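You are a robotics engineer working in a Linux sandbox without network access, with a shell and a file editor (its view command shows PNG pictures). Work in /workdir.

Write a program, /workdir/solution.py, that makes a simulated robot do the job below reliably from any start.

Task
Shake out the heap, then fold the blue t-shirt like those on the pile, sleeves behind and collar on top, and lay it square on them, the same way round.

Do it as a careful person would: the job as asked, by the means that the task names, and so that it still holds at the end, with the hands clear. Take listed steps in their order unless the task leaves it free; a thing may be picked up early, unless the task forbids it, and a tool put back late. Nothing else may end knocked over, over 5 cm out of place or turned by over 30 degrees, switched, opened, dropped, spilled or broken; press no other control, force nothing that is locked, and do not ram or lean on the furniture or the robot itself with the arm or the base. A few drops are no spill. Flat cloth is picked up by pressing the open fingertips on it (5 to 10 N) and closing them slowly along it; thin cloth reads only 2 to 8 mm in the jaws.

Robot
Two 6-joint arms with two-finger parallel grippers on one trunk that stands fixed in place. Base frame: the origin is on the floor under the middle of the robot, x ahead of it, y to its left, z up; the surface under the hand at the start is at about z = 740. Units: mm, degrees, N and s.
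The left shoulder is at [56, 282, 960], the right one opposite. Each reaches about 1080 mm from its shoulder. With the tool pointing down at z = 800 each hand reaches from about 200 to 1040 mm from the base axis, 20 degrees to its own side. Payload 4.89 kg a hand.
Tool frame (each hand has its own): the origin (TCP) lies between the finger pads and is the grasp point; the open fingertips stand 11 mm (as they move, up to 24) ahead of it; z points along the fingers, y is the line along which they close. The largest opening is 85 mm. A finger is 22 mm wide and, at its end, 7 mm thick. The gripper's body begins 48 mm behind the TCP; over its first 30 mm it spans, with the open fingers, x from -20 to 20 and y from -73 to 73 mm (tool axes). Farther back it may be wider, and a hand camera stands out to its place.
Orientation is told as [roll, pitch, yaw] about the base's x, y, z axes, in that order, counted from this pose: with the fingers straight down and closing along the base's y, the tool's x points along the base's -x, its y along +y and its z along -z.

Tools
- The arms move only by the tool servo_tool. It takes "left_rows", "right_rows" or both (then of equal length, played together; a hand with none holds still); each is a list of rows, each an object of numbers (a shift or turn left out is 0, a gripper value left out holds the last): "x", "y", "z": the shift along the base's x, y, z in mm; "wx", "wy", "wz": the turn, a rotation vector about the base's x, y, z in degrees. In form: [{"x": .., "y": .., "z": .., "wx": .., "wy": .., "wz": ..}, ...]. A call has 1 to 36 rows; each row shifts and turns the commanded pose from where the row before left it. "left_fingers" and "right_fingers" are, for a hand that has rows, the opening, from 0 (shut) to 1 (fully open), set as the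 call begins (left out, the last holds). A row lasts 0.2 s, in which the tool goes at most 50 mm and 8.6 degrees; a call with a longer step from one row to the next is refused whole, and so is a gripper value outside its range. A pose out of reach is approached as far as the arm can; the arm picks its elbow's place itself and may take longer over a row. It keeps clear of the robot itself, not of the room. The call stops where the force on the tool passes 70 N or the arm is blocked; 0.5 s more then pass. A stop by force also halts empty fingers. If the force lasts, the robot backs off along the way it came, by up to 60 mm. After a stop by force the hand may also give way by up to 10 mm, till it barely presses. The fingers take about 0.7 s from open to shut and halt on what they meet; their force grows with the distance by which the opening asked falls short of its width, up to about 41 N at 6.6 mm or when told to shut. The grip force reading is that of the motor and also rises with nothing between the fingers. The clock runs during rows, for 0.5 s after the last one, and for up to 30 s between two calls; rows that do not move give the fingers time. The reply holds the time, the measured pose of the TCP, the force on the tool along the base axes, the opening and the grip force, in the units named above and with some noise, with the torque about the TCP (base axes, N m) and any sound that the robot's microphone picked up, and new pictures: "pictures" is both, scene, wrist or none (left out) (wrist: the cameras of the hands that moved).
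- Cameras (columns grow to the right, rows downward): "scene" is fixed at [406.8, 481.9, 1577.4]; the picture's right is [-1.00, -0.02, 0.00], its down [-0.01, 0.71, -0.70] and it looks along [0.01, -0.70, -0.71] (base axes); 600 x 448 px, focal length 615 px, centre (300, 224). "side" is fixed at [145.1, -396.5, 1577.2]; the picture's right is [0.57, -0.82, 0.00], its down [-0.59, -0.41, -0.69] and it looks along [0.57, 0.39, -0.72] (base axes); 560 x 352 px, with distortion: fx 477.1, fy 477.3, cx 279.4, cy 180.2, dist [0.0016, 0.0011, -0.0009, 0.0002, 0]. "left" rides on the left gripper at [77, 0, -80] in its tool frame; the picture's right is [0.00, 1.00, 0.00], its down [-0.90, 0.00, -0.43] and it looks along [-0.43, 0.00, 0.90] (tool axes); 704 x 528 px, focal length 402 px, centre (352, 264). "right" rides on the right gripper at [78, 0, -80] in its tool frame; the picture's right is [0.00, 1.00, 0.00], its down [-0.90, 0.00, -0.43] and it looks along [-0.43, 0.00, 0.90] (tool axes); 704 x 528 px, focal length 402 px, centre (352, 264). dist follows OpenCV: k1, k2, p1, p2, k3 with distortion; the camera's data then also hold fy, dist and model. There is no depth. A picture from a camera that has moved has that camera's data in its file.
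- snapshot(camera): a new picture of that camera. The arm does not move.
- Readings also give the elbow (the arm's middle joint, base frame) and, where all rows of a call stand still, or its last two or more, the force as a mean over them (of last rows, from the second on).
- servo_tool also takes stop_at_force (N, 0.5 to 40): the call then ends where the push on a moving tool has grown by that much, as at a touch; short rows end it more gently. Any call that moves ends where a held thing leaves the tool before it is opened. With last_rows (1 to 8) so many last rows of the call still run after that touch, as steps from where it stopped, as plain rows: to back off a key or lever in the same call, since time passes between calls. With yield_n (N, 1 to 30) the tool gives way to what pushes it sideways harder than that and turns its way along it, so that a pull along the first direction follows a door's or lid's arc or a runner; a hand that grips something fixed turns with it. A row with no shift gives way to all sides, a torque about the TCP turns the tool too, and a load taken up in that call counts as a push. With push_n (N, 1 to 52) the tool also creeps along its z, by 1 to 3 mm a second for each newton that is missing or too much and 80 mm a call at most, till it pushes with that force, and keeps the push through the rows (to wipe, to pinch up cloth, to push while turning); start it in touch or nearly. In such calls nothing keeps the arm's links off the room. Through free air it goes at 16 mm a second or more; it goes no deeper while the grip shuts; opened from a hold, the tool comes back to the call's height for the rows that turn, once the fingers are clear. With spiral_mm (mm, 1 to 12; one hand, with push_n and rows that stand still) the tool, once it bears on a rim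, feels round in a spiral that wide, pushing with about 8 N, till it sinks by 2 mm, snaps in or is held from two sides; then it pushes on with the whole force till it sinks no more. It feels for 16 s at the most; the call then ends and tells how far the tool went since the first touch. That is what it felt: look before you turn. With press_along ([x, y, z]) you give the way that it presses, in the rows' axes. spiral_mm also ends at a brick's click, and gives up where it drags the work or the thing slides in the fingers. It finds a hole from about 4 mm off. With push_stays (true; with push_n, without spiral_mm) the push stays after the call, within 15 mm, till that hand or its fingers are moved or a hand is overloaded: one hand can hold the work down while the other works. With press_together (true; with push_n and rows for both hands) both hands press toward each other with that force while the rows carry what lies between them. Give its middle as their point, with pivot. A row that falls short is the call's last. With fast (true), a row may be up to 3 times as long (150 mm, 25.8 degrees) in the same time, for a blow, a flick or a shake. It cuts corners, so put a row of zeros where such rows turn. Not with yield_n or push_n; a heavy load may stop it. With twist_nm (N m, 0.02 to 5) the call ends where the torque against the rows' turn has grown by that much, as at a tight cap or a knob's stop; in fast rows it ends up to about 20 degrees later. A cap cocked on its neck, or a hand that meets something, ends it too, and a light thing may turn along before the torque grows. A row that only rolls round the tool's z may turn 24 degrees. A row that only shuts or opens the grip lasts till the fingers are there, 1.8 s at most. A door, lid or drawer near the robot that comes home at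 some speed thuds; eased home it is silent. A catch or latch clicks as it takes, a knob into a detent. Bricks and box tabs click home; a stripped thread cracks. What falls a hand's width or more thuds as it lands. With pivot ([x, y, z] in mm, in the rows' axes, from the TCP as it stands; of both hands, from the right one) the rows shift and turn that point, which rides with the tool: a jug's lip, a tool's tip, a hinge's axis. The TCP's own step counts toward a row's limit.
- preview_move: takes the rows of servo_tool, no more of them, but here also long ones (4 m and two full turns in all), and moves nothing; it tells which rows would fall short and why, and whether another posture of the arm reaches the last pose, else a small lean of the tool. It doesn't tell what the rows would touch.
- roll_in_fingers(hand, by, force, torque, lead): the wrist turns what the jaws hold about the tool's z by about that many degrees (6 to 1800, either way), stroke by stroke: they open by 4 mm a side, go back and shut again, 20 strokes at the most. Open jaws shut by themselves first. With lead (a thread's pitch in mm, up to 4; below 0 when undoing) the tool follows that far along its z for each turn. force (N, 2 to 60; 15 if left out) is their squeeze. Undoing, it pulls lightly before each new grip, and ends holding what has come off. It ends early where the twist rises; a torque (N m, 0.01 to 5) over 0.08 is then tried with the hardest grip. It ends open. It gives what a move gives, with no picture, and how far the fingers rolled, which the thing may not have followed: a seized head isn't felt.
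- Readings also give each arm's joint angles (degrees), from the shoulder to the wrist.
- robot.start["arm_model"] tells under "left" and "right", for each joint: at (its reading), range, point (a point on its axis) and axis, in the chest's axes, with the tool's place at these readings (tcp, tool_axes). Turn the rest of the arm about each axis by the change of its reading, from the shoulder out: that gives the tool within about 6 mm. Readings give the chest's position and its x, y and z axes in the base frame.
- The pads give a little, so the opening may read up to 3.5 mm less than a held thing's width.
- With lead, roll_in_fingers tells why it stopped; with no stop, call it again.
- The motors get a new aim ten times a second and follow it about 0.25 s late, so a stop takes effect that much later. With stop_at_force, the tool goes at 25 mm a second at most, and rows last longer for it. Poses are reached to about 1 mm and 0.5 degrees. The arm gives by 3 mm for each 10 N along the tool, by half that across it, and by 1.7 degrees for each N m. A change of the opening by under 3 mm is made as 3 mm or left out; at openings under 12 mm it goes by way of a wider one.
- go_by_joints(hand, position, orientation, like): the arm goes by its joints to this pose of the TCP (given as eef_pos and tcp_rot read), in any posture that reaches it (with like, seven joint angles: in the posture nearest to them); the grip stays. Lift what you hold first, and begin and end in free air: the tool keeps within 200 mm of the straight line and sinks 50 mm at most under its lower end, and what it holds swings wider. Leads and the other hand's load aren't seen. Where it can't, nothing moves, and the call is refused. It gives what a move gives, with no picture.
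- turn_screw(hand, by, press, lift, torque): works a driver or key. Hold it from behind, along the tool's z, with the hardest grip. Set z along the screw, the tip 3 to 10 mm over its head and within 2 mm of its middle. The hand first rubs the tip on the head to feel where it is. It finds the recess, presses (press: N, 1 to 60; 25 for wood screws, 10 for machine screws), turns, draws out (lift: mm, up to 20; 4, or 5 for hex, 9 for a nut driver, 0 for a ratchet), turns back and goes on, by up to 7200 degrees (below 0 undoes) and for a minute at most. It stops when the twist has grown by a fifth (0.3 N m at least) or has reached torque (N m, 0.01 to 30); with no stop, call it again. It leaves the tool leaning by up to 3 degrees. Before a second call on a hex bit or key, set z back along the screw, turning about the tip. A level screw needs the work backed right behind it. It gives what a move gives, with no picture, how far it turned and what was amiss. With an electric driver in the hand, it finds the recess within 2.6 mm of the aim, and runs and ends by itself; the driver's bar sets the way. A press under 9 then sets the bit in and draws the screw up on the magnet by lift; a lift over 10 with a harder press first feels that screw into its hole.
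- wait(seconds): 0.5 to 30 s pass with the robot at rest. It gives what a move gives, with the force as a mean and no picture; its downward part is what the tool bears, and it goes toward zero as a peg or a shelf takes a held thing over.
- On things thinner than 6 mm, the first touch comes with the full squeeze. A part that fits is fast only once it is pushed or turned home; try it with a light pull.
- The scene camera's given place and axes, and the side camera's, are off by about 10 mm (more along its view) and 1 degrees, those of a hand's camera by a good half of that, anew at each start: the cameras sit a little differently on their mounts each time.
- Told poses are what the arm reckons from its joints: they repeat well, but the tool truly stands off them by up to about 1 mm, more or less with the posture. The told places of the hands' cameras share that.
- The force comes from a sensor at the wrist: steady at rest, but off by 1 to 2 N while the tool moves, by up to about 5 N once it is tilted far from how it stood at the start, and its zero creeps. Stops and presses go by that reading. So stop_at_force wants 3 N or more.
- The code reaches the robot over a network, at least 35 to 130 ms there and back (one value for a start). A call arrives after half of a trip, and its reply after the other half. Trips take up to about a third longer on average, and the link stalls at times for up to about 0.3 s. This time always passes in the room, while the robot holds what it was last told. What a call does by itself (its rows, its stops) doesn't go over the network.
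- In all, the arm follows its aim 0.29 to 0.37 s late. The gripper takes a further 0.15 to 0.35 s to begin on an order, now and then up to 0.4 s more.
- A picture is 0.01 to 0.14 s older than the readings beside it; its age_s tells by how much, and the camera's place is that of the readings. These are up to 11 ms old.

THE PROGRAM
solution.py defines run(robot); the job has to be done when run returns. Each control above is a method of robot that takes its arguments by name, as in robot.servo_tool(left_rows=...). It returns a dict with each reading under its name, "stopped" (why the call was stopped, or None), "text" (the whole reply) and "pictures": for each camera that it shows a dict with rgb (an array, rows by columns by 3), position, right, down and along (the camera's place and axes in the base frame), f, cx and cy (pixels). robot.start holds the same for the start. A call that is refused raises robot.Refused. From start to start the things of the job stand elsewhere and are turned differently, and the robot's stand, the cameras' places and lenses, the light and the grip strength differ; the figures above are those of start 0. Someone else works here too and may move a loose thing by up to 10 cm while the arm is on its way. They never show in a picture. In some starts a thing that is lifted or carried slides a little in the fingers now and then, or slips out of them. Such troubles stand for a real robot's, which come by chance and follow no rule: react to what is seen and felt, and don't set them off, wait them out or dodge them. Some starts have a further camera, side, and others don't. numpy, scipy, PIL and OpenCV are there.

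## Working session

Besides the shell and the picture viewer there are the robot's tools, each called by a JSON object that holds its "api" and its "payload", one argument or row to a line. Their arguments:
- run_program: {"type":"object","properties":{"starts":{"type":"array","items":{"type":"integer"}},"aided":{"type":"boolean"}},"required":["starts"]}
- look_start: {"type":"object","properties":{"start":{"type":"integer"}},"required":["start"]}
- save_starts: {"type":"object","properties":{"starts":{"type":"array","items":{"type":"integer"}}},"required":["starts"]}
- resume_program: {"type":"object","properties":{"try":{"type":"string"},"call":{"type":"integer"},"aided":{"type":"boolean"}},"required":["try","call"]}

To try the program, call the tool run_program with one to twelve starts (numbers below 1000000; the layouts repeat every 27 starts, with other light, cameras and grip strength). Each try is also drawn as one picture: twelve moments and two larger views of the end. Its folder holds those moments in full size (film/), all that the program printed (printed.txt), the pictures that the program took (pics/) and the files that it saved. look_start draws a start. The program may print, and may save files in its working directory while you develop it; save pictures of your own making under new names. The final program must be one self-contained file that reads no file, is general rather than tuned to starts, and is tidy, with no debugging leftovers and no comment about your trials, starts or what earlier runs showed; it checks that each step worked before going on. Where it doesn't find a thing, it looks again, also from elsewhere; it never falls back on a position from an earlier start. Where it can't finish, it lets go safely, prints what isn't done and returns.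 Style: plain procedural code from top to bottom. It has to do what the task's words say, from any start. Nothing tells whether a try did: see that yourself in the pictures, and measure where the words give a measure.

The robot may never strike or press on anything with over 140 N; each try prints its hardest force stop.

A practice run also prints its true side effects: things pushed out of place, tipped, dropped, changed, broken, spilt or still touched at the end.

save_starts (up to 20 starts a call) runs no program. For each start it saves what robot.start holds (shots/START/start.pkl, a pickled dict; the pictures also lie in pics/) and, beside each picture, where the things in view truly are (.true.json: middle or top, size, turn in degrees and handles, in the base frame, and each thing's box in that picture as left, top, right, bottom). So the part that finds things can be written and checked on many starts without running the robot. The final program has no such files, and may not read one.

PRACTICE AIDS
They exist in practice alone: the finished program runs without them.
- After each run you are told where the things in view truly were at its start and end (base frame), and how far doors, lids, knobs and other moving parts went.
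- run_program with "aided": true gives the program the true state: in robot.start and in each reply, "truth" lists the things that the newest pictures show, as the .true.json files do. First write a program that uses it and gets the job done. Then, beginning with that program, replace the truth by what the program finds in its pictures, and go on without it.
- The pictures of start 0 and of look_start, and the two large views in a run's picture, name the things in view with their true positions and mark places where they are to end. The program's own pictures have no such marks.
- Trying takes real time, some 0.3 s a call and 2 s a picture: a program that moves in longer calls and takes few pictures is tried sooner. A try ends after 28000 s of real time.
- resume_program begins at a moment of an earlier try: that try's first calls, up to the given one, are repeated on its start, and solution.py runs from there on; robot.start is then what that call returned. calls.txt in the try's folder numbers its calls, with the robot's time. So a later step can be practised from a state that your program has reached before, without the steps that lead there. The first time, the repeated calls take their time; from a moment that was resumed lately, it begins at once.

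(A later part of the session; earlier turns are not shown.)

```bash
cd /workdir/dev; cat steps.py
```

```text
# ---------------------------------------------------------------- handling cloth

def radius(hand, spot):
    return length(spot - SHOULDER[hand])


def x_at(hand, y, distance):
    """The x at which a hand at this y is this far from its shoulder."""
    return SHOULDER[hand][0] + np.sqrt(max(distance ** 2 - (y - SHOULDER[hand][1]) ** 2, 0))


def tips_over(spot, z, R):
    """Where the tool stands at this height when its fingertips are over a spot."""
    return at(spot - 20 * R[:2, 2], z)


def grip(hand, spot, line, usual):
    """A spot, and an attitude within reach in which both fingertips touch it and close nearly along a line."""
    choices = [(change, lean) for change in range(-90, 91, 5) for lean in range(-46, 47, 2)]
    for change, lean in sorted(choices, key=length):
        yaw = usual + (heading(line) + change - usual) % 180 - 90
        R = tool(yaw, lean, toward(yaw))
        if not overreach(*posture(hand, tips_over(spot, TABLE + 22, R), R)).any():
            return spot, R
    raise Trouble("the cloth lies out of reach")


def check_unmoved(hand, spot):
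    """Make sure that the cloth under a hovering hand lies as it did in the last look."""
    around = np.dstack([*np.mgrid[-45:45:3, -45:45:3], np.zeros((30, 30))]) + at(spot, TABLE + 8)
    colours, seen = sample(take(hand), around)
    changes = []
    for view in state["views"]:
        earlier, shown = sample(view, around)
        if (seen & shown).sum() > 400:
            changes.append(np.mean(((blueness(colours) > 0.22) != (blueness(earlier) > 0.22))[seen & shown]))
    if min(changes, default=0) > 0.25:
        raise Missed("the cloth has been moved")


def pinch(grips, width=44, push=7, top=TABLE + 8, hover=140, least=1.0):
    """Press the open fingertips on the cloth at {hand: (spot, attitude)} and close them on at least this thickness."""
    move([{h: (tips_over(spot, top, R) - hover * R[:, 2], R) for h, (spot, R) in grips.items()}], fingers=width, rest=1)
    for hand, (spot, _) in grips.items():
        check_unmoved(hand, spot)
    move([{h: (tips_over(spot, top + 40, R), R) for h, (spot, R) in grips.items()}])
    for hand in grips:
        touch_down(hand)
    set_fingers(grips, 0, push_n=push, press_along=[0, 0, -1])
    shift(grips, 6 * UP, rest=3)
    if min(map(opening, grips)) < least:
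        let_go(grips, [0, 0], width)
        raise Missed("a pinch caught too little cloth")


def pair(right, left, z, yaw=-90, lean=0, way=X):
    """Poses for both hands at one height, with the same attitude."""
    return {"left": (at(left, z), tool(yaw, lean, way)), "right": (at(right, z), tool(yaw, lean, way))}


def raise_and_stretch(right, way, span, z, yaw=-90):
    """Lift what both hands hold into a line from this place of the right hand, and pull it just taut."""
    goal = pair(right + 20 * way, right + (span - 25) * way, z, yaw)
    if max(position(h)[2] for h in HANDS) < 1000:
        move([{h: (at(0.75 * position(h) + 0.25 * goal[h][0], 1000), attitude(h)) for h in HANDS}, goal])
    else:
        move([goal])
    for step, options in ((55, {"stop_at_force": 3}), (-4, {})):
        move([{h: (position(h) + at(way, 0) * step * sign, attitude(h)) for h, sign in zip(HANDS, (1, -1))}], **options)
    return (position("left") - position("right"))[:2]


def fold_over(grips, point, normal, rise=0.35, lean=0):
    """Carry the pinched spots in arcs to their mirror images across a line, and let go."""
    stops = []
    for t in np.linspace(0, 1, 7)[1:]:
        stops.append({})
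        for hand, (spot, R) in grips.items():
            distance = 2 * (point - spot) @ normal
            share = t / 2 + (1 - np.cos(np.pi * t)) / 4
            z = TABLE + 28 + 11 * t + rise * distance * np.sin(np.pi * t)
            stops[-1][hand] = at(spot + share * distance * normal, z), tool(heading(R[:, 1]) - 90, lean * t, -normal)
    move(stops, step=33)
    let_go(grips, lean * normal, 34 - lean * 0.8)


def retried(step, *arguments):
    """Do a step, up to three times while its grasp misses."""
    for _ in range(2):
        try:
            return step(*arguments)
        except Missed as trouble:
            print("Trying again:", trouble)
    return step(*arguments)


# ---------------------------------------------------------------- shaking out

def tip_to_lift(outline, face_up):
    """A heap's farthest lobe; of an open shirt, its left sleeve or the corner opposite. Also gives the way inward."""
    cloth = filled(outline)
    collar = collar_of(outline) if cloth.sum() * CELL ** 2 > 1.2e5 else None
    outline = outline[(outline < state["far corner"] - 60).all(1)]
    if collar:
        middle, out = collar
        side = left_of(out) * (-1 if face_up else 1)
        tip = outline[(outline @ side).argmax()]
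        if (tip - middle) @ side > 280 > (middle - tip) @ out:
            return tip, -side
        return outline[(outline @ (side + out)).argmin()], unit(side + out)
    reach = length(outline - centre_of(cloth))
    lobe = (reach > reach.max() - 20) & (length(outline - outline[reach.argmax()]) < 70)
    tip = nearest(outline, outline[lobe].mean(0))
    return tip, unit(centre_of(cloth) - tip)


def holding():
    return [h for h in HANDS if 1 < opening(h) < 15]


def put_down():
    """Empty the hands. A hanging shirt is lowered so that its held end sticks out toward the right hand."""
    carrier = [h for h in holding() if h == "left" or position(h)[2] > 850][:1]
    for hand in sorted(set(HANDS) - set(carrier)):
        set_fingers([hand], 50)
        shift([hand], max(1000 - position(hand)[2], 1) * UP)
        park([hand])
    for hand in carrier:
        end = np.maximum(state["near corner"] + [170, 110], [450, -300])
        over = end + [50, 230]
        stops = ((position(hand), max(position(hand)[2], 1100)), (over, 1400), (over, 1030), (end, 775))
        try:
            move([{hand: (at(spot, z), tool(-45))} for spot, z in stops])
        finally:
            let_go([hand], [0, 0], 50)
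        park([hand])


def lift_by_tip(spots):
    """Take the shirt up by a tip with the right hand and shake it out. The left hand fetches a far tip first."""
    tip, inward = tip_to_lift(*find_shirt(spots))
    hand = "right" if radius("right", tip) < 1000 else "left"
    park([h for h in HANDS if h != hand])
    pinch({hand: grip(hand, tip + 13 * inward, inward, -45)}, width=50, top=TABLE + 20, hover=190)
    if hand == "left":
        put_down()
        raise Missed("the tip lay beyond the right hand's reach")
    over = state["near corner"] + [300, 380]
    way = unit(over - SHOULDER["right"])
    over = SHOULDER["right"] + way * min(radius("right", over), 745)
    move([{"right": (at(position("right"), 1000), attitude("right"))},
          {"right": (at(over, 1400), tool(heading(way), 50, way))},
          {"right": (at(over, 1690), tool(heading(way), 90, way))}])
    shake(["right"], 120, 3)


def sight_lowest_corner(spot, azimuth, distance):
    """Look sideways at the hanging shirt. Gives the camera's place and the lowest corner seen from there, or None."""
    R = tool(azimuth, 66, toward(azimuth))
    move([{"left": (spot - distance * R[:, 2], R)}], fingers=85, rest=2)
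    view = take("left", arms=())
    across, heights = np.arange(-170, 170, CELL), np.arange(1400, 790, -CELL)
    points = at(spot, 0) + across[:, None] * at(left_of(toward(azimuth)), 0) + heights[:, None, None] * UP
    colours, seen = sample(view, points)
    for patch in patches(grown(grown(seen & (blueness(colours) > 0.26), -2), 2), 1500):
        rows, columns = np.nonzero(patch)
        if heights[rows.min()] > spot[2] + 60:
            return camera(view)[0], points[rows.max(), int(columns[rows >= rows.max() - 3].mean())]
    return camera(view)[0], None


def catch_lowest_corner():
    """With the left hand, take the corner of the shirt that hangs lowest. A shirt that hangs short is lowered first."""
    spot = at(position("right"), 955)
    distance = radius("left", spot[:2])
    azimuth = heading(spot[:2] - SHOULDER["left"]) - np.degrees(np.arccos(min((distance + 25000 / distance) / 780, 1)))
    while True:
        eye, corner = sight_lowest_corner(spot, azimuth - 35, 300)
        if corner is not None and corner[2] < 1050:
            break
        if position("right")[2] < 1420 or "right" not in holding():
            raise Trouble("the shirt does not hang from the hand")
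        shift(["right"], -100 * UP)
    other_eye, other = sight_lowest_corner(corner + 22 * UP, azimuth, 190)
    if other is None:
        raise Missed("the lowest corner went out of sight")
    shares = np.linalg.lstsq(np.stack([corner - eye, other_eye - other], 1), other_eye - eye, rcond=None)[0]
    sighted, corner = eye + shares[0] * (corner - eye), other_eye + shares[1] * (other - other_eye)
    if length(corner - sighted) > 20:
        raise Missed("the two views disagree about the lowest corner")
    R = attitude("left")
    move([{"left": (corner + at(ahead * toward(azimuth), up), R)} for ahead, up in ((-130, 35), (9, 19))], step=35)
    set_fingers(["left"], 0)
    if opening("left") < 1:
        set_fingers(["left"], 85)
        shift(["left"], -200 * R[:, 2])
        raise Missed("the lowest corner was not caught")


def lay_diagonally():
    """Stretch the shirt between its two corners and draw it out on the table; the right hand lets go."""
    span = length(position("left") - position("right")) + 15
    front, y = state["near corner"] + [50, 40]
    right = np.array([max(front, x_at("right", y, 315)), y])
    way = unit(np.array([max(1.2 * (y + 230), 0, x_at("left", y + span, 315) - right[0]), span]))
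    line = raise_and_stretch(right + 240 * X, way, span, 1330)
    stops = ((330, 1300), (330, 1200), (0, 870), (0, 830))
    move([pair(right - x * left_of(way), right - x * left_of(way) + line, z) for x, z in stops])
    let_go(["right"], [0, 0], 50)
    return right + 200 * way - 240 * left_of(way), way


# ---------------------------------------------------------------- folding

def check_folded(box, proper_length, leeway=25):
    """Make sure that a folded shirt is about as wide as the pile, about this long, and without loose ends."""
    if max(abs(box["width"] - state["pile"]["width"] + 7), abs(box["length"] - proper_length)) > leeway:
        raise Trouble(f"a fold came out {box['width']:.0f} by {box['length']:.0f} mm")
    if overhang(box["outline"], box) > leeway - 5:
        raise Trouble("cloth sticks out of a fold")
    return box


def lay_face_up(spot, way):
    """The left hand holds a hem corner. Add the shoulder of that side, and spread the shirt toward the robot."""
    outline, _ = find_shirt({"right": spot}, again=0)
    collar = collar_of(outline, turn(UP, -125)[:2, :2] @ way)
    if collar is None:
        raise Trouble("the shirt has not fallen open")
    middle, out = collar
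    shoulder = nearest(outline, middle + (state["pile"]["width"] / 2 - 5) * left_of(out) - 32 * out)
    pinch({"right": grip("right", shoulder - 20 * out, left_of(out), -45)})
    front, y = state["near corner"] + [0, 85]
    end = min(np.clip(760, front + 400, front + 500), x_at("left", y + 580, 895) - 65)
    start = max(end - 440, 320)
    line = raise_and_stretch(np.array([start + 60, y]), toward(80), 610, 1310)
    shake(HANDS, 60, 2)
    stops = ((start, 1280), (start + 40, 1190), (end - 20, 790), (end, 772))
    move([pair(np.array([x, y]), [x, y] + line, z, -85) for x, z in stops], step=35)
    let_go(["left"], [0, 0], 50)


def lay_face_down():
    """The right hand holds a shoulder. Add the hem below it, and lay the shirt over with that side folded in."""
    shoulder = position("right")[:2]
    outline, face_up = find_shirt({"left": shoulder + [-150, 480]}, again=0)
    if not face_up:
        raise Trouble("the shirt does not lie face up")
    near, far = outline[(outline @ [-1, 1.2]).argmax()], outline[(outline @ [1, 1.2]).argmax()]
    if not 250 < length(far - near) < 520:
        raise Trouble("the hem does not lie open")
    way = unit(far - near)
    hem = nearest(outline, far - (215 - state["pile"]["width"] / 2) * way)
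    pinch({"left": grip("left", hem - 24 * left_of(way), way, -90)}, width=54, push=10, least=2.8)
    span = length(position("left") - position("right"))
    front, side = state["near corner"]
    y = np.clip(-330, side + 15, side + 90)
    end = np.clip(max(x_at("right", y, 410), x_at("left", y + span, 410)), front + 25, front + 130)
    start = min(end + 535, x_at("right", y, 1015), x_at("left", y + span, 1015))
    line = raise_and_stretch(np.array([min(shoulder[0], 760), y]), Y, span, 1330)
    shake(HANDS, 60, 2)
    stops = ((start, 1290, 55), (start, 1235, 55), (end + 55, 800, 40), (end, 770, 40))
    move([pair(np.array([x, y]), [x, y] + line, z, lean=lean) for x, z, lean in stops], step=35)
    let_go(HANDS, [-45, 0])
    return np.array([end - 10, y - 55])


def fold_far_side(corner):
    """Fold the far sleeve and the far side in, so that the collar ends in the middle."""
    outline, _ = find_shirt({"left": corner + [190, 560], "right": corner + [230, 160]})
    point, axis, miss = line_through(edge_facing(outline, -X))
    axis *= -np.sign(axis[1])
    collar = collar_of(outline, axis)
    if collar is None or miss > 10:
        raise Trouble("the first fold does not lie straight")
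    away = left_of(axis)
    below, beside = (collar[0] - outline) @ axis, (outline - point) @ away
    sleeve, hem = outline[beside.argmax()], outline[(beside + below).argmax()]
    if (hem - point) @ away > 425:
        raise Trouble("the hem gapes, as only one of its layers was caught")
    neck, width = point + axis * ((collar[0] - point) @ axis), state["pile"]["width"]
    top = neck + (14 + np.clip(2 * (collar[0] - neck) @ away + 6, width - 20, width - 10)) * away
    bottom = neck + (14 + width - 11) * away - below.max() * axis
    grips = {"left": grip("left", hem + 20 * (axis - away), away, -90),
             "right": grip("right", sleeve - 17 * away, away, -30)}
    pinch(grips)
    fold_over(grips, top, left_of(unit(bottom - top)))
    return collar[0], axis


def fold_hem(collar, axis):
    """Fold the hem up to the collar: by both sides, as near the hem as the right hand reaches, else by its middle."""
    outline, _ = find_shirt({"left": collar - 540 * axis, "right": collar - 140 * axis})
    strip = check_folded(box_of(outline, axis), 2 * state["pile"]["length"] - 20, 32)
    axis, foot = strip["axis"], strip["foot"]
    collar, beside = collar_of(outline, axis), 100 * left_of(axis)
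    if collar and abs((collar[0] - foot) @ left_of(axis)) > 22:
        raise Trouble("the collar is not in the middle")
    if radius("right", foot + beside) < max(radius("left", foot + beside + 600 * axis) - 10, 920):
        beside = -beside
    depth = next((d for d in range(14, 115, 5) if radius("right", foot - beside + d * axis) < 1002), None)
    if depth:
        spots, slack, rise = {"left": foot + beside, "right": foot - beside}, 13 + depth / 10, 0.35
    else:
        spots, slack, rise, depth = {"left": foot}, 5, 0.22, 14
        park(["right"])
    grips = {h: grip(h, nearest(outline, spot) + depth * axis, axis, 0) for h, spot in spots.items()}
    pinch(grips, width=56, push=12, top=TABLE + 14, least=2.6)
    fold = foot + (strip["length"] - state["pile"]["length"] - slack) * axis
    level = {h: (spot + (depth + 0.06 * (foot - spot)[0]) * axis, grips[h][1]) for h, spot in spots.items()}
    fold_over(level, fold, axis, rise, 15)
    return fold + 200 * axis, axis


# ---------------------------------------------------------------- stacking

def find_package(spot, axis):
    """Measure the folded shirt, which lies near this spot with its collar this way."""
    outline, face_up = find_shirt({"left": spot + [-60, 330], "right": spot})
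    box = check_folded(box_of(outline, axis), state["pile"]["length"] - 5, 45 if face_up else 28)
    return {**box, "face up": face_up}


def place_for_pile(package):
    """Where the pile's foot has to be, beside the folded shirt, for both hands to work over it."""
    pile = state["pile"]
    spread = pile["outline"] - pile["foot"]
    y = min(max(package["outline"][:, 1].max() + 26 - spread[:, 1].min(), 60), pile["foot"][1])
    least, most = x_at("left", y + 90, 460), x_at("right", y - 90 + 327 * pile["axis"][1], 930) - 327
    x = np.clip(pile["foot"][0], least, most) if least < most else (least + most) / 2
    return np.array([max(x, state["near corner"][0] + 10 - spread[:, 0].min()), y])


def draw_pile(offset):
    """Press on the middle of the bare pile and draw it over the table."""
    if length(offset) < 15:
        return
    pile = state["pile"]
    spot, R = grip("left", middle_of(pile), pile["axis"], -90)
    move([{"left": (at(spot, PILE_TOP + z), R)} for z in (160, 40)], fingers=43)
    touch_down("left")
    set_fingers(["left"], 43, push_n=25)
    shift(["left"], at(offset, 0), step=14, push_n=25)
    shift(["left"], 130 * UP, fingers=52)
    state["pile"] = find_pile(middle_of(pile) + offset, pile["axis"])


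def astride(spot, face, z, lean=0):
    """Poses for both hands on the folded edge of a package whose front looks in this direction when it hangs."""
    return pair(spot - 90 * left_of(face), spot + 90 * left_of(face), z, heading(face) - 90, lean, face)


def hang_package(package):
    """Take a folded shirt up by its folded edge. Gives the direction in which its front then looks."""
    axis, foot = package["axis"], package["foot"]
    face = axis if package["face up"] else -axis
    grips = {h: grip(h, p[:2] + 16 * axis, axis, heading(face) - 90) for h, (p, _) in astride(foot, face, 0).items()}
    outer_finger_down = turn(at(left_of(axis), 0), -6)
    grips = {h: (spot, outer_finger_down @ R) for h, (spot, R) in grips.items()}
    pinch(grips, width=56, push=12, top=TABLE + 20, least=4)
    stops = ((19, 75), (114, 245), (224, 430))
    move([astride(foot + ahead * axis, face, TABLE + z) for ahead, z in stops], step=35, rest=4)
    return face


def lay_package(spot, old_axis, foot, axis, top):
    """Hang the folded shirt from its folded edge, turn it, and lay it face up on a surface of this height."""
    face = hang_package(find_package(spot, old_axis))
    start = (position("left") + position("right"))[:2] / 2
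    way, swing = foot + 250 * axis - start, angle_between(face, axis)
    carry = [astride(start + share * way, toward(heading(face) + share * swing), PILE_TOP + 400, 30 * share)
             for share in (1 / 3, 2 / 3, 1)]
    move(carry + [astride(foot + 327 * axis, axis, top + 390, 45)], step=35, rest=5)
    stops = ((329, 338, 45), (74, 78, 40), (14, 36, 40))
    move([astride(foot + ahead * axis, axis, top + z, lean) for ahead, z, lean in stops], step=30)
    if len(holding()) < 2:
        raise Trouble("the folded shirt has slipped out of a hand")
    let_go(HANDS, -50 * axis)
    park(HANDS)


def stack(spot, axis):
    """Bring the pile within reach and lay the folded shirt on it, allowing for its creep when the pile is pushed back.

    A shirt that lies in the pile's way is moved first.
    """
    package = find_package(spot, axis)
    state["pile"] = find_pile(middle_of(state["pile"]), state["pile"]["axis"])
    state.setdefault("home", state["pile"])
    if place_for_pile(package)[1] > 550:
        foot = np.array([max(state["near corner"][0] + 60, 470), state["near corner"][1] + 80])
        retried(lay_package, spot, axis, foot, X, TABLE)
        spot, axis = foot + 175 * X, X
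        package = find_package(spot, axis)
    state["stacking"] = True
    draw_pile(place_for_pile(package) - state["pile"]["foot"])
    pile = state["pile"]
    creep = 0.01 * (state["home"]["foot"] - pile["foot"])
    retried(lay_package, spot, axis, pile["foot"] - creep, pile["axis"], PILE_TOP)
    if overhang(find_pile(middle_of(pile), pile["axis"], PILE_TOP + 12)["outline"], pile) > 25:
        raise Trouble("the shirt does not lie square on the pile")


def take_off_pile():
    """Pick the shirt up from on or beside the pile."""
    pile = state["pile"]
    state["views"] = look({"left": middle_of(pile), "right": middle_of(pile) - 400 * Y})
    depths = ndimage.distance_transform_edt(cloth_in(state["views"], [TABLE + 20])[0] & ~filled(pile["outline"]))
    spot = spots_of(np.unravel_index(depths.argmax(), depths.shape))
    if depths.max() * CELL < 45:
        spot = pile["foot"] + 290 * pile["axis"] - 90 * left_of(pile["axis"])
    park(["right"])
    pinch({"left": grip("left", spot, pile["axis"], -45)}, top=PILE_TOP + 45)


def push_pile(middle, normal, depth, way, twist):
    """Push the pile by this way, low down on the side that lies this deep behind its middle along this normal."""
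    lever, twisting = -depth * way / (way @ normal) - 11 * normal, turn(UP, twist)
    spot, goal = middle + lever, middle + way + twisting[:2, :2] @ lever
    R = tool((heading(normal) + 135) % 180 - 135, 12, normal)
    move([{"left": (at(spot - 55 * normal, TABLE + z), R)} for z in (190, 110)], fingers=85)
    if not shift(["left"], (PUSH_HEIGHT - position("left")[2]) * UP, stop_at_force=8):
        move([{"left": (at(spot + 6 * normal, PUSH_HEIGHT), R)}], step=12)
        move([{"left": (at(goal, PUSH_HEIGHT), twisting @ R)}], step=40)
    move([{"left": (position("left") + at(-25 * normal, up), attitude("left"))} for up in (0, 130)])


def push_pile_home():
    """Push the pile back to its place and check it. A slant is overdone, as the fingers slide along the cloth."""
    home = state["home"]
    half_length, half_width = home["length"] / 2, home["width"] / 2
    for pushes_left in range(4, -1, -1):
        pile = state["pile"]
        axis, twist = pile["axis"], angle_between(pile["axis"], home["axis"])
        middle = pile["foot"] + axis * half_length
        offset, sheared = middle_of(home) - middle, pile["width"] > home["width"] + 35
        sides = ((axis, half_length, 0, 13), (-axis, half_length + 18, 0, 13),
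                 (left_of(axis), half_width + 7, 0.45, 15), (-left_of(axis), half_width + 7, 0.45, 28))
        normal, depth, most, leeway = max(sides, key=lambda side: side[0] @ offset - side[3])
        if (offset @ normal < leeway and not sheared) or not pushes_left:
            break
        slant = np.clip(1.25 * (offset @ left_of(normal)) / (offset @ normal), -most, most)
        push_pile(middle, normal, depth, (offset @ normal) * (normal + slant * left_of(normal)), twist)
        state["pile"] = find_pile(middle_of(home), home["axis"], PILE_TOP + 12)
    if length(offset) > 40 or abs(twist) > 20 or sheared:
        raise Trouble("the pile does not stand square in its place")


# ---------------------------------------------------------------- the job

def start_over():
    """Put the shirt down on the free part of the table and the pile in its place. Gives where to look for the shirt."""
    if state["stacking"] and not holding():
        retried(take_off_pile)
    put_down()
    if state["stacking"]:
        draw_pile(middle_of(state["home"]) - middle_of(state["pile"]))
        state["stacking"] = False
    return {"left": state["near corner"] + [280, 680], "right": state["near corner"] + [280, 220]}


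def fold_and_stack():
    """Take the shirt from its heap to the top of the pile, beginning anew where a step fails."""
    heap = find_things()
    for attempt in range(ATTEMPTS):
        try:
            retried(lift_by_tip, start_over() if attempt else {"right": heap})
            retried(catch_lowest_corner)
            retried(lay_face_up, *lay_diagonally())
            corner = retried(lay_face_down)
            collar, axis = retried(fold_far_side, corner)
            spot, axis = retried(fold_hem, collar, axis)
            return stack(spot, axis)
        except Trouble as trouble:
            print("An attempt failed:", trouble)
    raise Trouble("the shirt does not lie folded and square on the pile")


def tidy_up():
    """Leave the hands empty and the pile in its place."""
    put_down()
    if "home" in state:
        push_pile_home()


def run(robot):
    state.clear()
    state.update(robot=robot, reading=robot.start, stacking=False)
    for step in (fold_and_stack, tidy_up, put_down):
        try:
            step()
        except Exception as trouble:
            print("Not done:", trouble)
```

```bash
cd /workdir/dev; cp old/final_049.py ../solution.py; cat see.py shape.py
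```

```text
# ---------------------------------------------------------------- pictures

def take(hand, arms=HANDS):
    """A picture of a hand's camera, with the parts of it that the fingers and these arms do not cover."""
    picture = state["robot"].snapshot(camera=hand)["pictures"][hand]
    view = {"hand": hand, "rgb": cv2.GaussianBlur(picture["rgb"].astype(np.float32), (0, 0), 0.7),
            "eye": np.array(picture["position"]), "axes": np.stack([picture[k] for k in ("right", "down", "along")], 1),
            "f": picture["f"], "centre": np.array([picture["cx"], picture["cy"]]) - 0.5}
    free = np.zeros(view["rgb"].shape[:2], np.uint8)
    free[3:305, 3:-3] = 1
    free[305:-3, 250:440] = opening(hand) > 80
    for arm in arms:
        links = posture(arm, position(arm), attitude(arm))[1]
        for k in range(3, 6) if arm == hand else range(7):
            pixels, depths = project(view, np.linspace(*links[k], 12))
            for pixel, depth in zip(pixels[depths > 120], depths[depths > 120]):
                cv2.circle(free, tuple(map(int, pixel)), int(view["f"] * (55 if k in (0, 6) else 85) / depth), 0, -1)
    view["free"] = free
    return view


def camera(view):
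    """Where the camera stood and how, with its mount's error taken out."""
    error = state["mount"][view["hand"]]
    return view["eye"] + view["axes"] @ error[:3], view["axes"] @ turn(error[3:], 1)


def project(view, points):
    eye, axes = camera(view)
    local = (points - eye) @ axes
    return view["centre"] + view["f"] * local[..., :2] / np.maximum(local[..., 2:], 1), local[..., 2]


def sample(view, points):
    """The colours that a view shows at a grid of points, and which of the points it shows."""
    pixels = project(view, points)[0].astype(np.float32)
    colours = cv2.remap(view["rgb"], pixels, None, cv2.INTER_LINEAR) + 3
    return colours / state["white"][view["hand"]], cv2.remap(view["free"], pixels, None, cv2.INTER_NEAREST) > 0


def blueness(colours):
    return (colours[..., 2] - colours[..., 0]) / (colours[..., 2] + colours[..., 0])


def white_of(views):
    """The table's colour in one camera: the commonest pale tint in front of the robot."""
    ahead = np.dstack([*np.mgrid[250:950:7, -250:550:8], np.full((100, 100), TABLE)])
    pixels = np.concatenate([colours[seen] for colours, seen in (sample(view, ahead) for view in views)])
    tints = blueness(pixels)
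    weights, bins = np.histogram(tints, 100, (-0.25, 0.25), weights=pixels[:, 0] ** 4)
    alike = pixels[abs(tints - bins[ndimage.uniform_filter1d(weights, 3).argmax()]) < 0.012]
    return np.median(alike[alike[:, 1] >= np.median(alike[:, 1])], 0)


def spots_of(cells):
    return np.array([GRID[0][0], GRID[1][0]]) + CELL * np.asarray(cells, float)


def cells_of(spots):
    return np.rint((spots - spots_of([0, 0])) / CELL).astype(np.int32)


def top_view(views, z):
    """The plane at height z, each cell from the view that looks down on it most steeply, and the cells seen."""
    points = np.dstack([*np.meshgrid(*GRID, indexing="ij"), np.full((len(GRID[0]), len(GRID[1])), z)])
    colours, best = np.ones(points.shape, np.float32), np.full(points.shape[:2], 1.6)
    for view in views:
        shown, seen = sample(view, points)
        slant = np.hypot(GRID[0][:, None] - view["eye"][0], GRID[1] - view["eye"][1]) / (view["eye"][2] - z)
        better = seen & (slant < best)
        colours[better], best[better] = shown[better], slant[better]
    return colours, best < 1.6


def grown(mask, radius):
    """A mask widened by this radius, or narrowed where it is below zero."""
    disc = cv2.getStructuringElement(cv2.MORPH_ELLIPSE, (2 * int(abs(radius) / CELL) + 1,) * 2)
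    return (cv2.dilate if radius > 0 else cv2.erode)(mask.astype(np.uint8), disc) > 0


def patches(mask, least=0.0):
    """The connected parts of a mask that cover at least this many square mm, largest first."""
    _, labels, stats, _ = cv2.connectedComponentsWithStats(mask.astype(np.uint8), connectivity=4)
    areas = stats[1:, cv2.CC_STAT_AREA] * CELL ** 2
    return [labels == k + 1 for k in np.argsort(-areas)[:4] if areas[k] >= least]


def filled(outline):
    mask = np.zeros((len(GRID[0]), len(GRID[1])), np.uint8)
    return cv2.fillPoly(mask, [cells_of(outline)[:, ::-1].copy()], 1) > 0


def outline_of(mask):
    """The border of a patch, counter-clockwise, as points 2 mm apart."""
    contour = cv2.findContours(mask.astype(np.uint8), cv2.RETR_EXTERNAL, cv2.CHAIN_APPROX_NONE)[0][0]
    points = ndimage.gaussian_filter1d(spots_of(contour[:, 0, ::-1]), 1.2, axis=0, mode="wrap")
    if cv2.contourArea(points.astype(np.float32), oriented=True) < 0:
        points = points[::-1]
    points = np.vstack([points, points[:1]])
    run = np.concatenate([[0], np.cumsum(length(np.diff(points, axis=0)))])
    return np.stack([np.interp(np.arange(0, run[-1], 2.0), run, points[:, k]) for k in range(2)], 1)


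def vantage(hand, spot, height, yaw):
    """A pose from which the hand's camera looks down on a spot, as steeply as the arm can."""
    home = SHOULDER[hand] * [1, 0.7] + 360 * X
    upright = tool(yaw)
    sight = upright @ unit(np.array([-0.21, 0.0, 1.0]))
    for share in np.linspace(0, 1, 41):
        eye = at(spot + share * (home - spot), TABLE + height)
        R = Rotation.align_vectors([at(spot, TABLE) - eye], [sight])[0].as_matrix() @ upright
        if not overreach(*posture(hand, eye - R @ CAMERA_AT, R)).any():
            break
    return eye - R @ CAMERA_AT, R


def look(spots, height=600, yaw=-90):
    """Pictures from above of {hand: spot}."""
    move([{h: vantage(h, spot, height, yaw) for h, spot in spots.items()}], fingers=85, rest=1)
    return [take(h) for h in spots]


# ---------------------------------------------------------------- the table

def rough_table(views):
    """The table top's front, right, back and left edge, to a centimetre or two."""
    colours, seen = top_view(views, TABLE)
    light = colours[..., 1]
    pale = seen & (abs(blueness(cv2.blur(colours, (3, 3)))) < 0.04) & (light > 0.3)
    pale &= light > 0.8 * ndimage.grey_closing(light, 9)
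    top = patches(grown(grown(pale, -10), 10), 2e5)
    if not top or top[0][-1].any() or top[0][:, -1].any():
        raise Trouble("the table cannot be made out")
    return np.array([axis[top[0].sum(1 - k) * CELL > 60][[0, -1]] for k, axis in enumerate(GRID)]).T.ravel()


def edge_pixels(view, edges, side):
    """Where a view from over the table shows one of its edges: a step in tint at the walls, else in brightness."""
    axis, outward = side % 2, 1 if side > 1 else -1
    steps, stations = np.arange(-32, 32, 0.5), np.arange(edges[1 - axis] + 40, edges[3 - axis] - 40, 3.0)
    points = np.full((len(stations), len(steps), 3), TABLE)
    points[..., axis], points[..., 1 - axis] = edges[side] + outward * steps, stations[:, None]
    colours, seen = sample(view, points)
    colours = cv2.GaussianBlur(colours, (0, 0), 2)
    change = np.gradient(blueness(colours) / 0.004 if side > 1 else -colours[..., 1] / 0.012, axis=1)
    index, found = np.arange(len(stations)), change[:, 16:-16].argmax(1) + 16
    bare = np.maximum.accumulate(abs(blueness(colours)), axis=1)[index, found - 14] < 0.08
    good = seen.all(1) & bare & (change[index, found] > 1) & ((view["eye"][axis] - edges[side]) * outward < 0)
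    return project(view, points[index, found][good][::4])[0]


def fit_table(views, edges):
    """Fit the table's edges, and the errors of both cameras' mounts, to the edges in all views."""
    marks = [(view, side, edge_pixels(view, edges, side)) for view in views for side in range(4)]

    def misfit(guess):
        state["mount"] = {"left": guess[:6], "right": guess[6:12]}
        misses = [guess[:12] / np.tile([5, 5, 12, 0.6, 0.6, 0.6], 2), (guess[12:16] - edges) / 30, guess[16:]]
        for view, side, pixels in marks:
            if len(pixels) > 4:
                eye, axes = camera(view)
                ways = np.insert((pixels - view["centre"]) / view["f"], 2, 1, axis=1) @ axes.T
                depths = (TABLE - eye[2]) / ways[:, 2]
                spots = (eye + ways * depths[:, None]) @ turn(UP, guess[16])
                misses.append((spots[:, side % 2] - guess[12 + side]) * view["f"] / depths)
        return np.concatenate(misses)

    start = np.concatenate([state["mount"]["left"], state["mount"]["right"], edges, [0]])
    best = least_squares(misfit, start, loss="soft_l1", x_scale="jac", max_nfev=25).x
    misfit(best)
    return best[12:16]


def survey_table(x):
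    """Find the table, looking from this far ahead, and use its edges to calibrate the hands' cameras."""
    state["far corner"] = np.full(2, 1e4)
    state.update(mount={h: np.zeros(6) for h in HANDS}, white={h: 1.0 for h in HANDS})
    views = []
    for lean in (0, 22):
        move([{"left": (np.array([x, 330, 1400.0]), tool(0, lean, Y)),
               "right": (np.array([x, -170, 1400.0]), tool(0, lean / 2, Y))}], fingers=85, rest=1)
        views += [take(h) for h in HANDS]
    state["white"] = {h: white_of([view for view in views if view["hand"] == h]) for h in HANDS}
    edges = rough_table(views)
    state["far corner"] = edges[2:]
    spots = {"left": edges[:2] + [200, 780], "right": edges[:2] + [200, 150]}
    for height, yaw in ((620, 80), (330, 110), (330, 20), (330, -110), (620, -80)):
        views += look(spots, height, yaw)
    left = fit_table(views, edges)[3]
    edges = fit_table(views, np.maximum(rough_table(views), [-np.inf] * 3 + [left]))
    state["near corner"], state["far corner"] = edges[:2], edges[2:]
    return views


# ---------------------------------------------------------------- shapes

def cloth_in(views, heights):
    """Cloth on or beside the table that fills the space between these heights; its print; and the cells seen."""
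    right, (back, left) = state["near corner"][1] - 90, state["far corner"] - 8
    room = filled(np.array([[0, right], [back, right], [back, left], [0, left]]))
    cloth = room
    for z in heights:
        colours, seen = top_view(views, z)
        blue = seen & (blueness(colours) > 0.22)
        printed = grown(grown(blue, 14), -18) & seen & ~blue
        cloth = cloth & seen & ndimage.binary_fill_holes(blue | printed)
    return grown(grown(cloth, -3), 3), printed, seen | ~room


def corners_of(outline):
    """The indices of an outline's sharp outer corners."""
    before, after = outline - np.roll(outline, 6, 0), np.roll(outline, -6, 0) - outline
    bend = angle_between(before.T, after.T)
    return np.flatnonzero((bend > 25) & (bend == ndimage.maximum_filter1d(bend, 11, mode="wrap")))


def collar_of(outline, facing=None):
    """The middle between the collar's two points, and the direction in which the collar faces; None if none shows."""
    best, found = 3.0, None
    corners = corners_of(outline)
    for first in corners:
        for count in (corners - first) % len(outline):
            if 60 < count < 115:
                arc = np.roll(outline, -first, 0)[:count + 1]
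                middle, width = (arc[0] + arc[-1]) / 2, length(arc[-1] - arc[0])
                out = -left_of(unit(arc[-1] - arc[0]))
                bow = 1 - ((arc - middle) @ left_of(out) / (width / 2)) ** 2
                depth = (middle - arc) @ out @ bow / (bow @ bow)
                roughness = np.std((middle - arc) @ out - depth * bow)
                score = np.hypot.reduce([(width - 156) / 12, (depth - 27) / 6, roughness / 2.5,
                                         0 if facing is None else length(out - facing) / 0.3])
                if score < best:
                    best, found = score, (middle, out)
    return found


def box_of(outline, axis):
    """A folded garment's rectangle: the middle of its foot, its axis from there to the collar, its width and length."""
    for _ in range(3):
        along, beside = outline @ axis, outline @ left_of(axis)
        share = (along - along.min()) / np.ptp(along)
        sides = [(share > 0.12) & (share < 0.75) & (sign * (beside - beside.mean()) > 0) for sign in (1, -1)]
        if min(k.sum() for k in sides) < 10:
            raise Trouble("the cloth is not folded square")
        axis = unit(axis + left_of(axis) * np.mean([np.polyfit(along[k], beside[k], 1)[0] for k in sides]))
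    along, beside = outline @ axis, outline @ left_of(axis)
    left, right = (np.median(beside[k]) for k in sides)
    foot = np.median(along[(share < 0.5) & (abs(beside - (left + right) / 2) < 0.38 * (left - right))])
    return {"foot": foot * axis + (left + right) / 2 * left_of(axis), "axis": axis, "width": left - right,
            "length": along.max() - foot, "outline": outline}


def middle_of(box):
    return box["foot"] + box["axis"] * box["length"] / 2


def overhang(outline, box):
    """How far an outline reaches beyond a rectangle at most."""
    local = (outline - middle_of(box)) @ np.stack([box["axis"], left_of(box["axis"])], 1)
    return (abs(local) - [box["length"] / 2, box["width"] / 2]).max()


def centre_of(mask):
    return spots_of(np.argwhere(mask).mean(0))


def nearest(outline, spot):
    return outline[length(outline - spot).argmin()]


def line_through(points):
    """The straight line that most of these points lie on: a point, the direction, and the typical miss."""
    fit = cv2.fitLine(points.astype(np.float32), cv2.DIST_WELSCH, 6, 0.01, 0.001).ravel().astype(float)
    return fit[2:], fit[:2], np.percentile(abs((points - fit[2:]) @ left_of(fit[:2])), 70)


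def edge_facing(outline, direction):
    """The points of an outline at which it faces this direction, to within 25 degrees."""
    return outline[unit((np.roll(outline, -6, 0) - np.roll(outline, 6, 0))) @ left_of(direction) > 0.9]


# ---------------------------------------------------------------- finding the shirts

def look_closely(spots, heights, pick, again=2):
    """Find a patch of cloth and its print from over {hand: spot}, and from elsewhere while it is out of sight."""
    views = []
    for _ in range(again + 1):
        views += look(spots)
        cloth, printed, seen = cloth_in(views, heights)
        patch, places = pick(cloth), np.array([*spots.values()])
        if patch is None:
            step = 220 * unit((state["near corner"] + state["far corner"]) / 2 - places.mean(0))
        else:
            hidden = patches(grown(patch, 6) & ~seen, 120)
            if not hidden:
                break
            step = centre_of(hidden[0]) - nearest(places, centre_of(hidden[0]))
        spots = {h: spot + step for h, spot in spots.items()}
    if patch is None:
        raise Trouble("no cloth lies where it was expected")
    state["views"] = views
    return patch, printed & patch


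def find_shirt(spots, again=2):
    """The outline of the loose shirt, and whether its print shows."""
    def pick(cloth):
        return next(iter(patches(cloth & ~grown(filled(state["pile"]["outline"]), 10), 2e4)), None)

    patch, printed = look_closely(spots, [TABLE + 4], pick, again)
    return outline_of(patch), printed.sum() * CELL ** 2 > 1000


def find_pile(spot, axis=None, top=PILE_TOP):
    """Measure the pile, which stands near this spot."""
    def pick(cloth):
        return min(patches(cloth, 5e4), key=lambda patch: length(centre_of(patch) - spot), default=None)

    outline = outline_of(look_closely({"left": spot}, [top - 17, top - 2], pick)[0])
    if axis is None:
        collar = collar_of(outline)
        if collar is None:
            raise Trouble("the pile shows no collar")
        axis = collar[1]
    return box_of(outline, axis)


def find_things():
    """Find the table, the pile and the heap; the pile is the larger and squarer of the two. Gives the heap's place."""
    for x in (380, 460, 540):
        try:
            found = patches(cloth_in(survey_table(x), [PILE_TOP - 17, PILE_TOP - 2])[0], 1.5e4)
            if len(found) < 2:
                raise Trouble("the heap and the pile cannot be told apart")
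            found.sort(key=lambda patch: -patch.sum() ** 2 / np.prod(cv2.minAreaRect(np.argwhere(patch))[1]))
            state["pile"] = find_pile(centre_of(found[0]))
            return centre_of(found[1])
        except Trouble as trouble:
            print("Looking again:", trouble)
    raise Trouble("the heap and the pile were not found, so the shirt is untouched")
```

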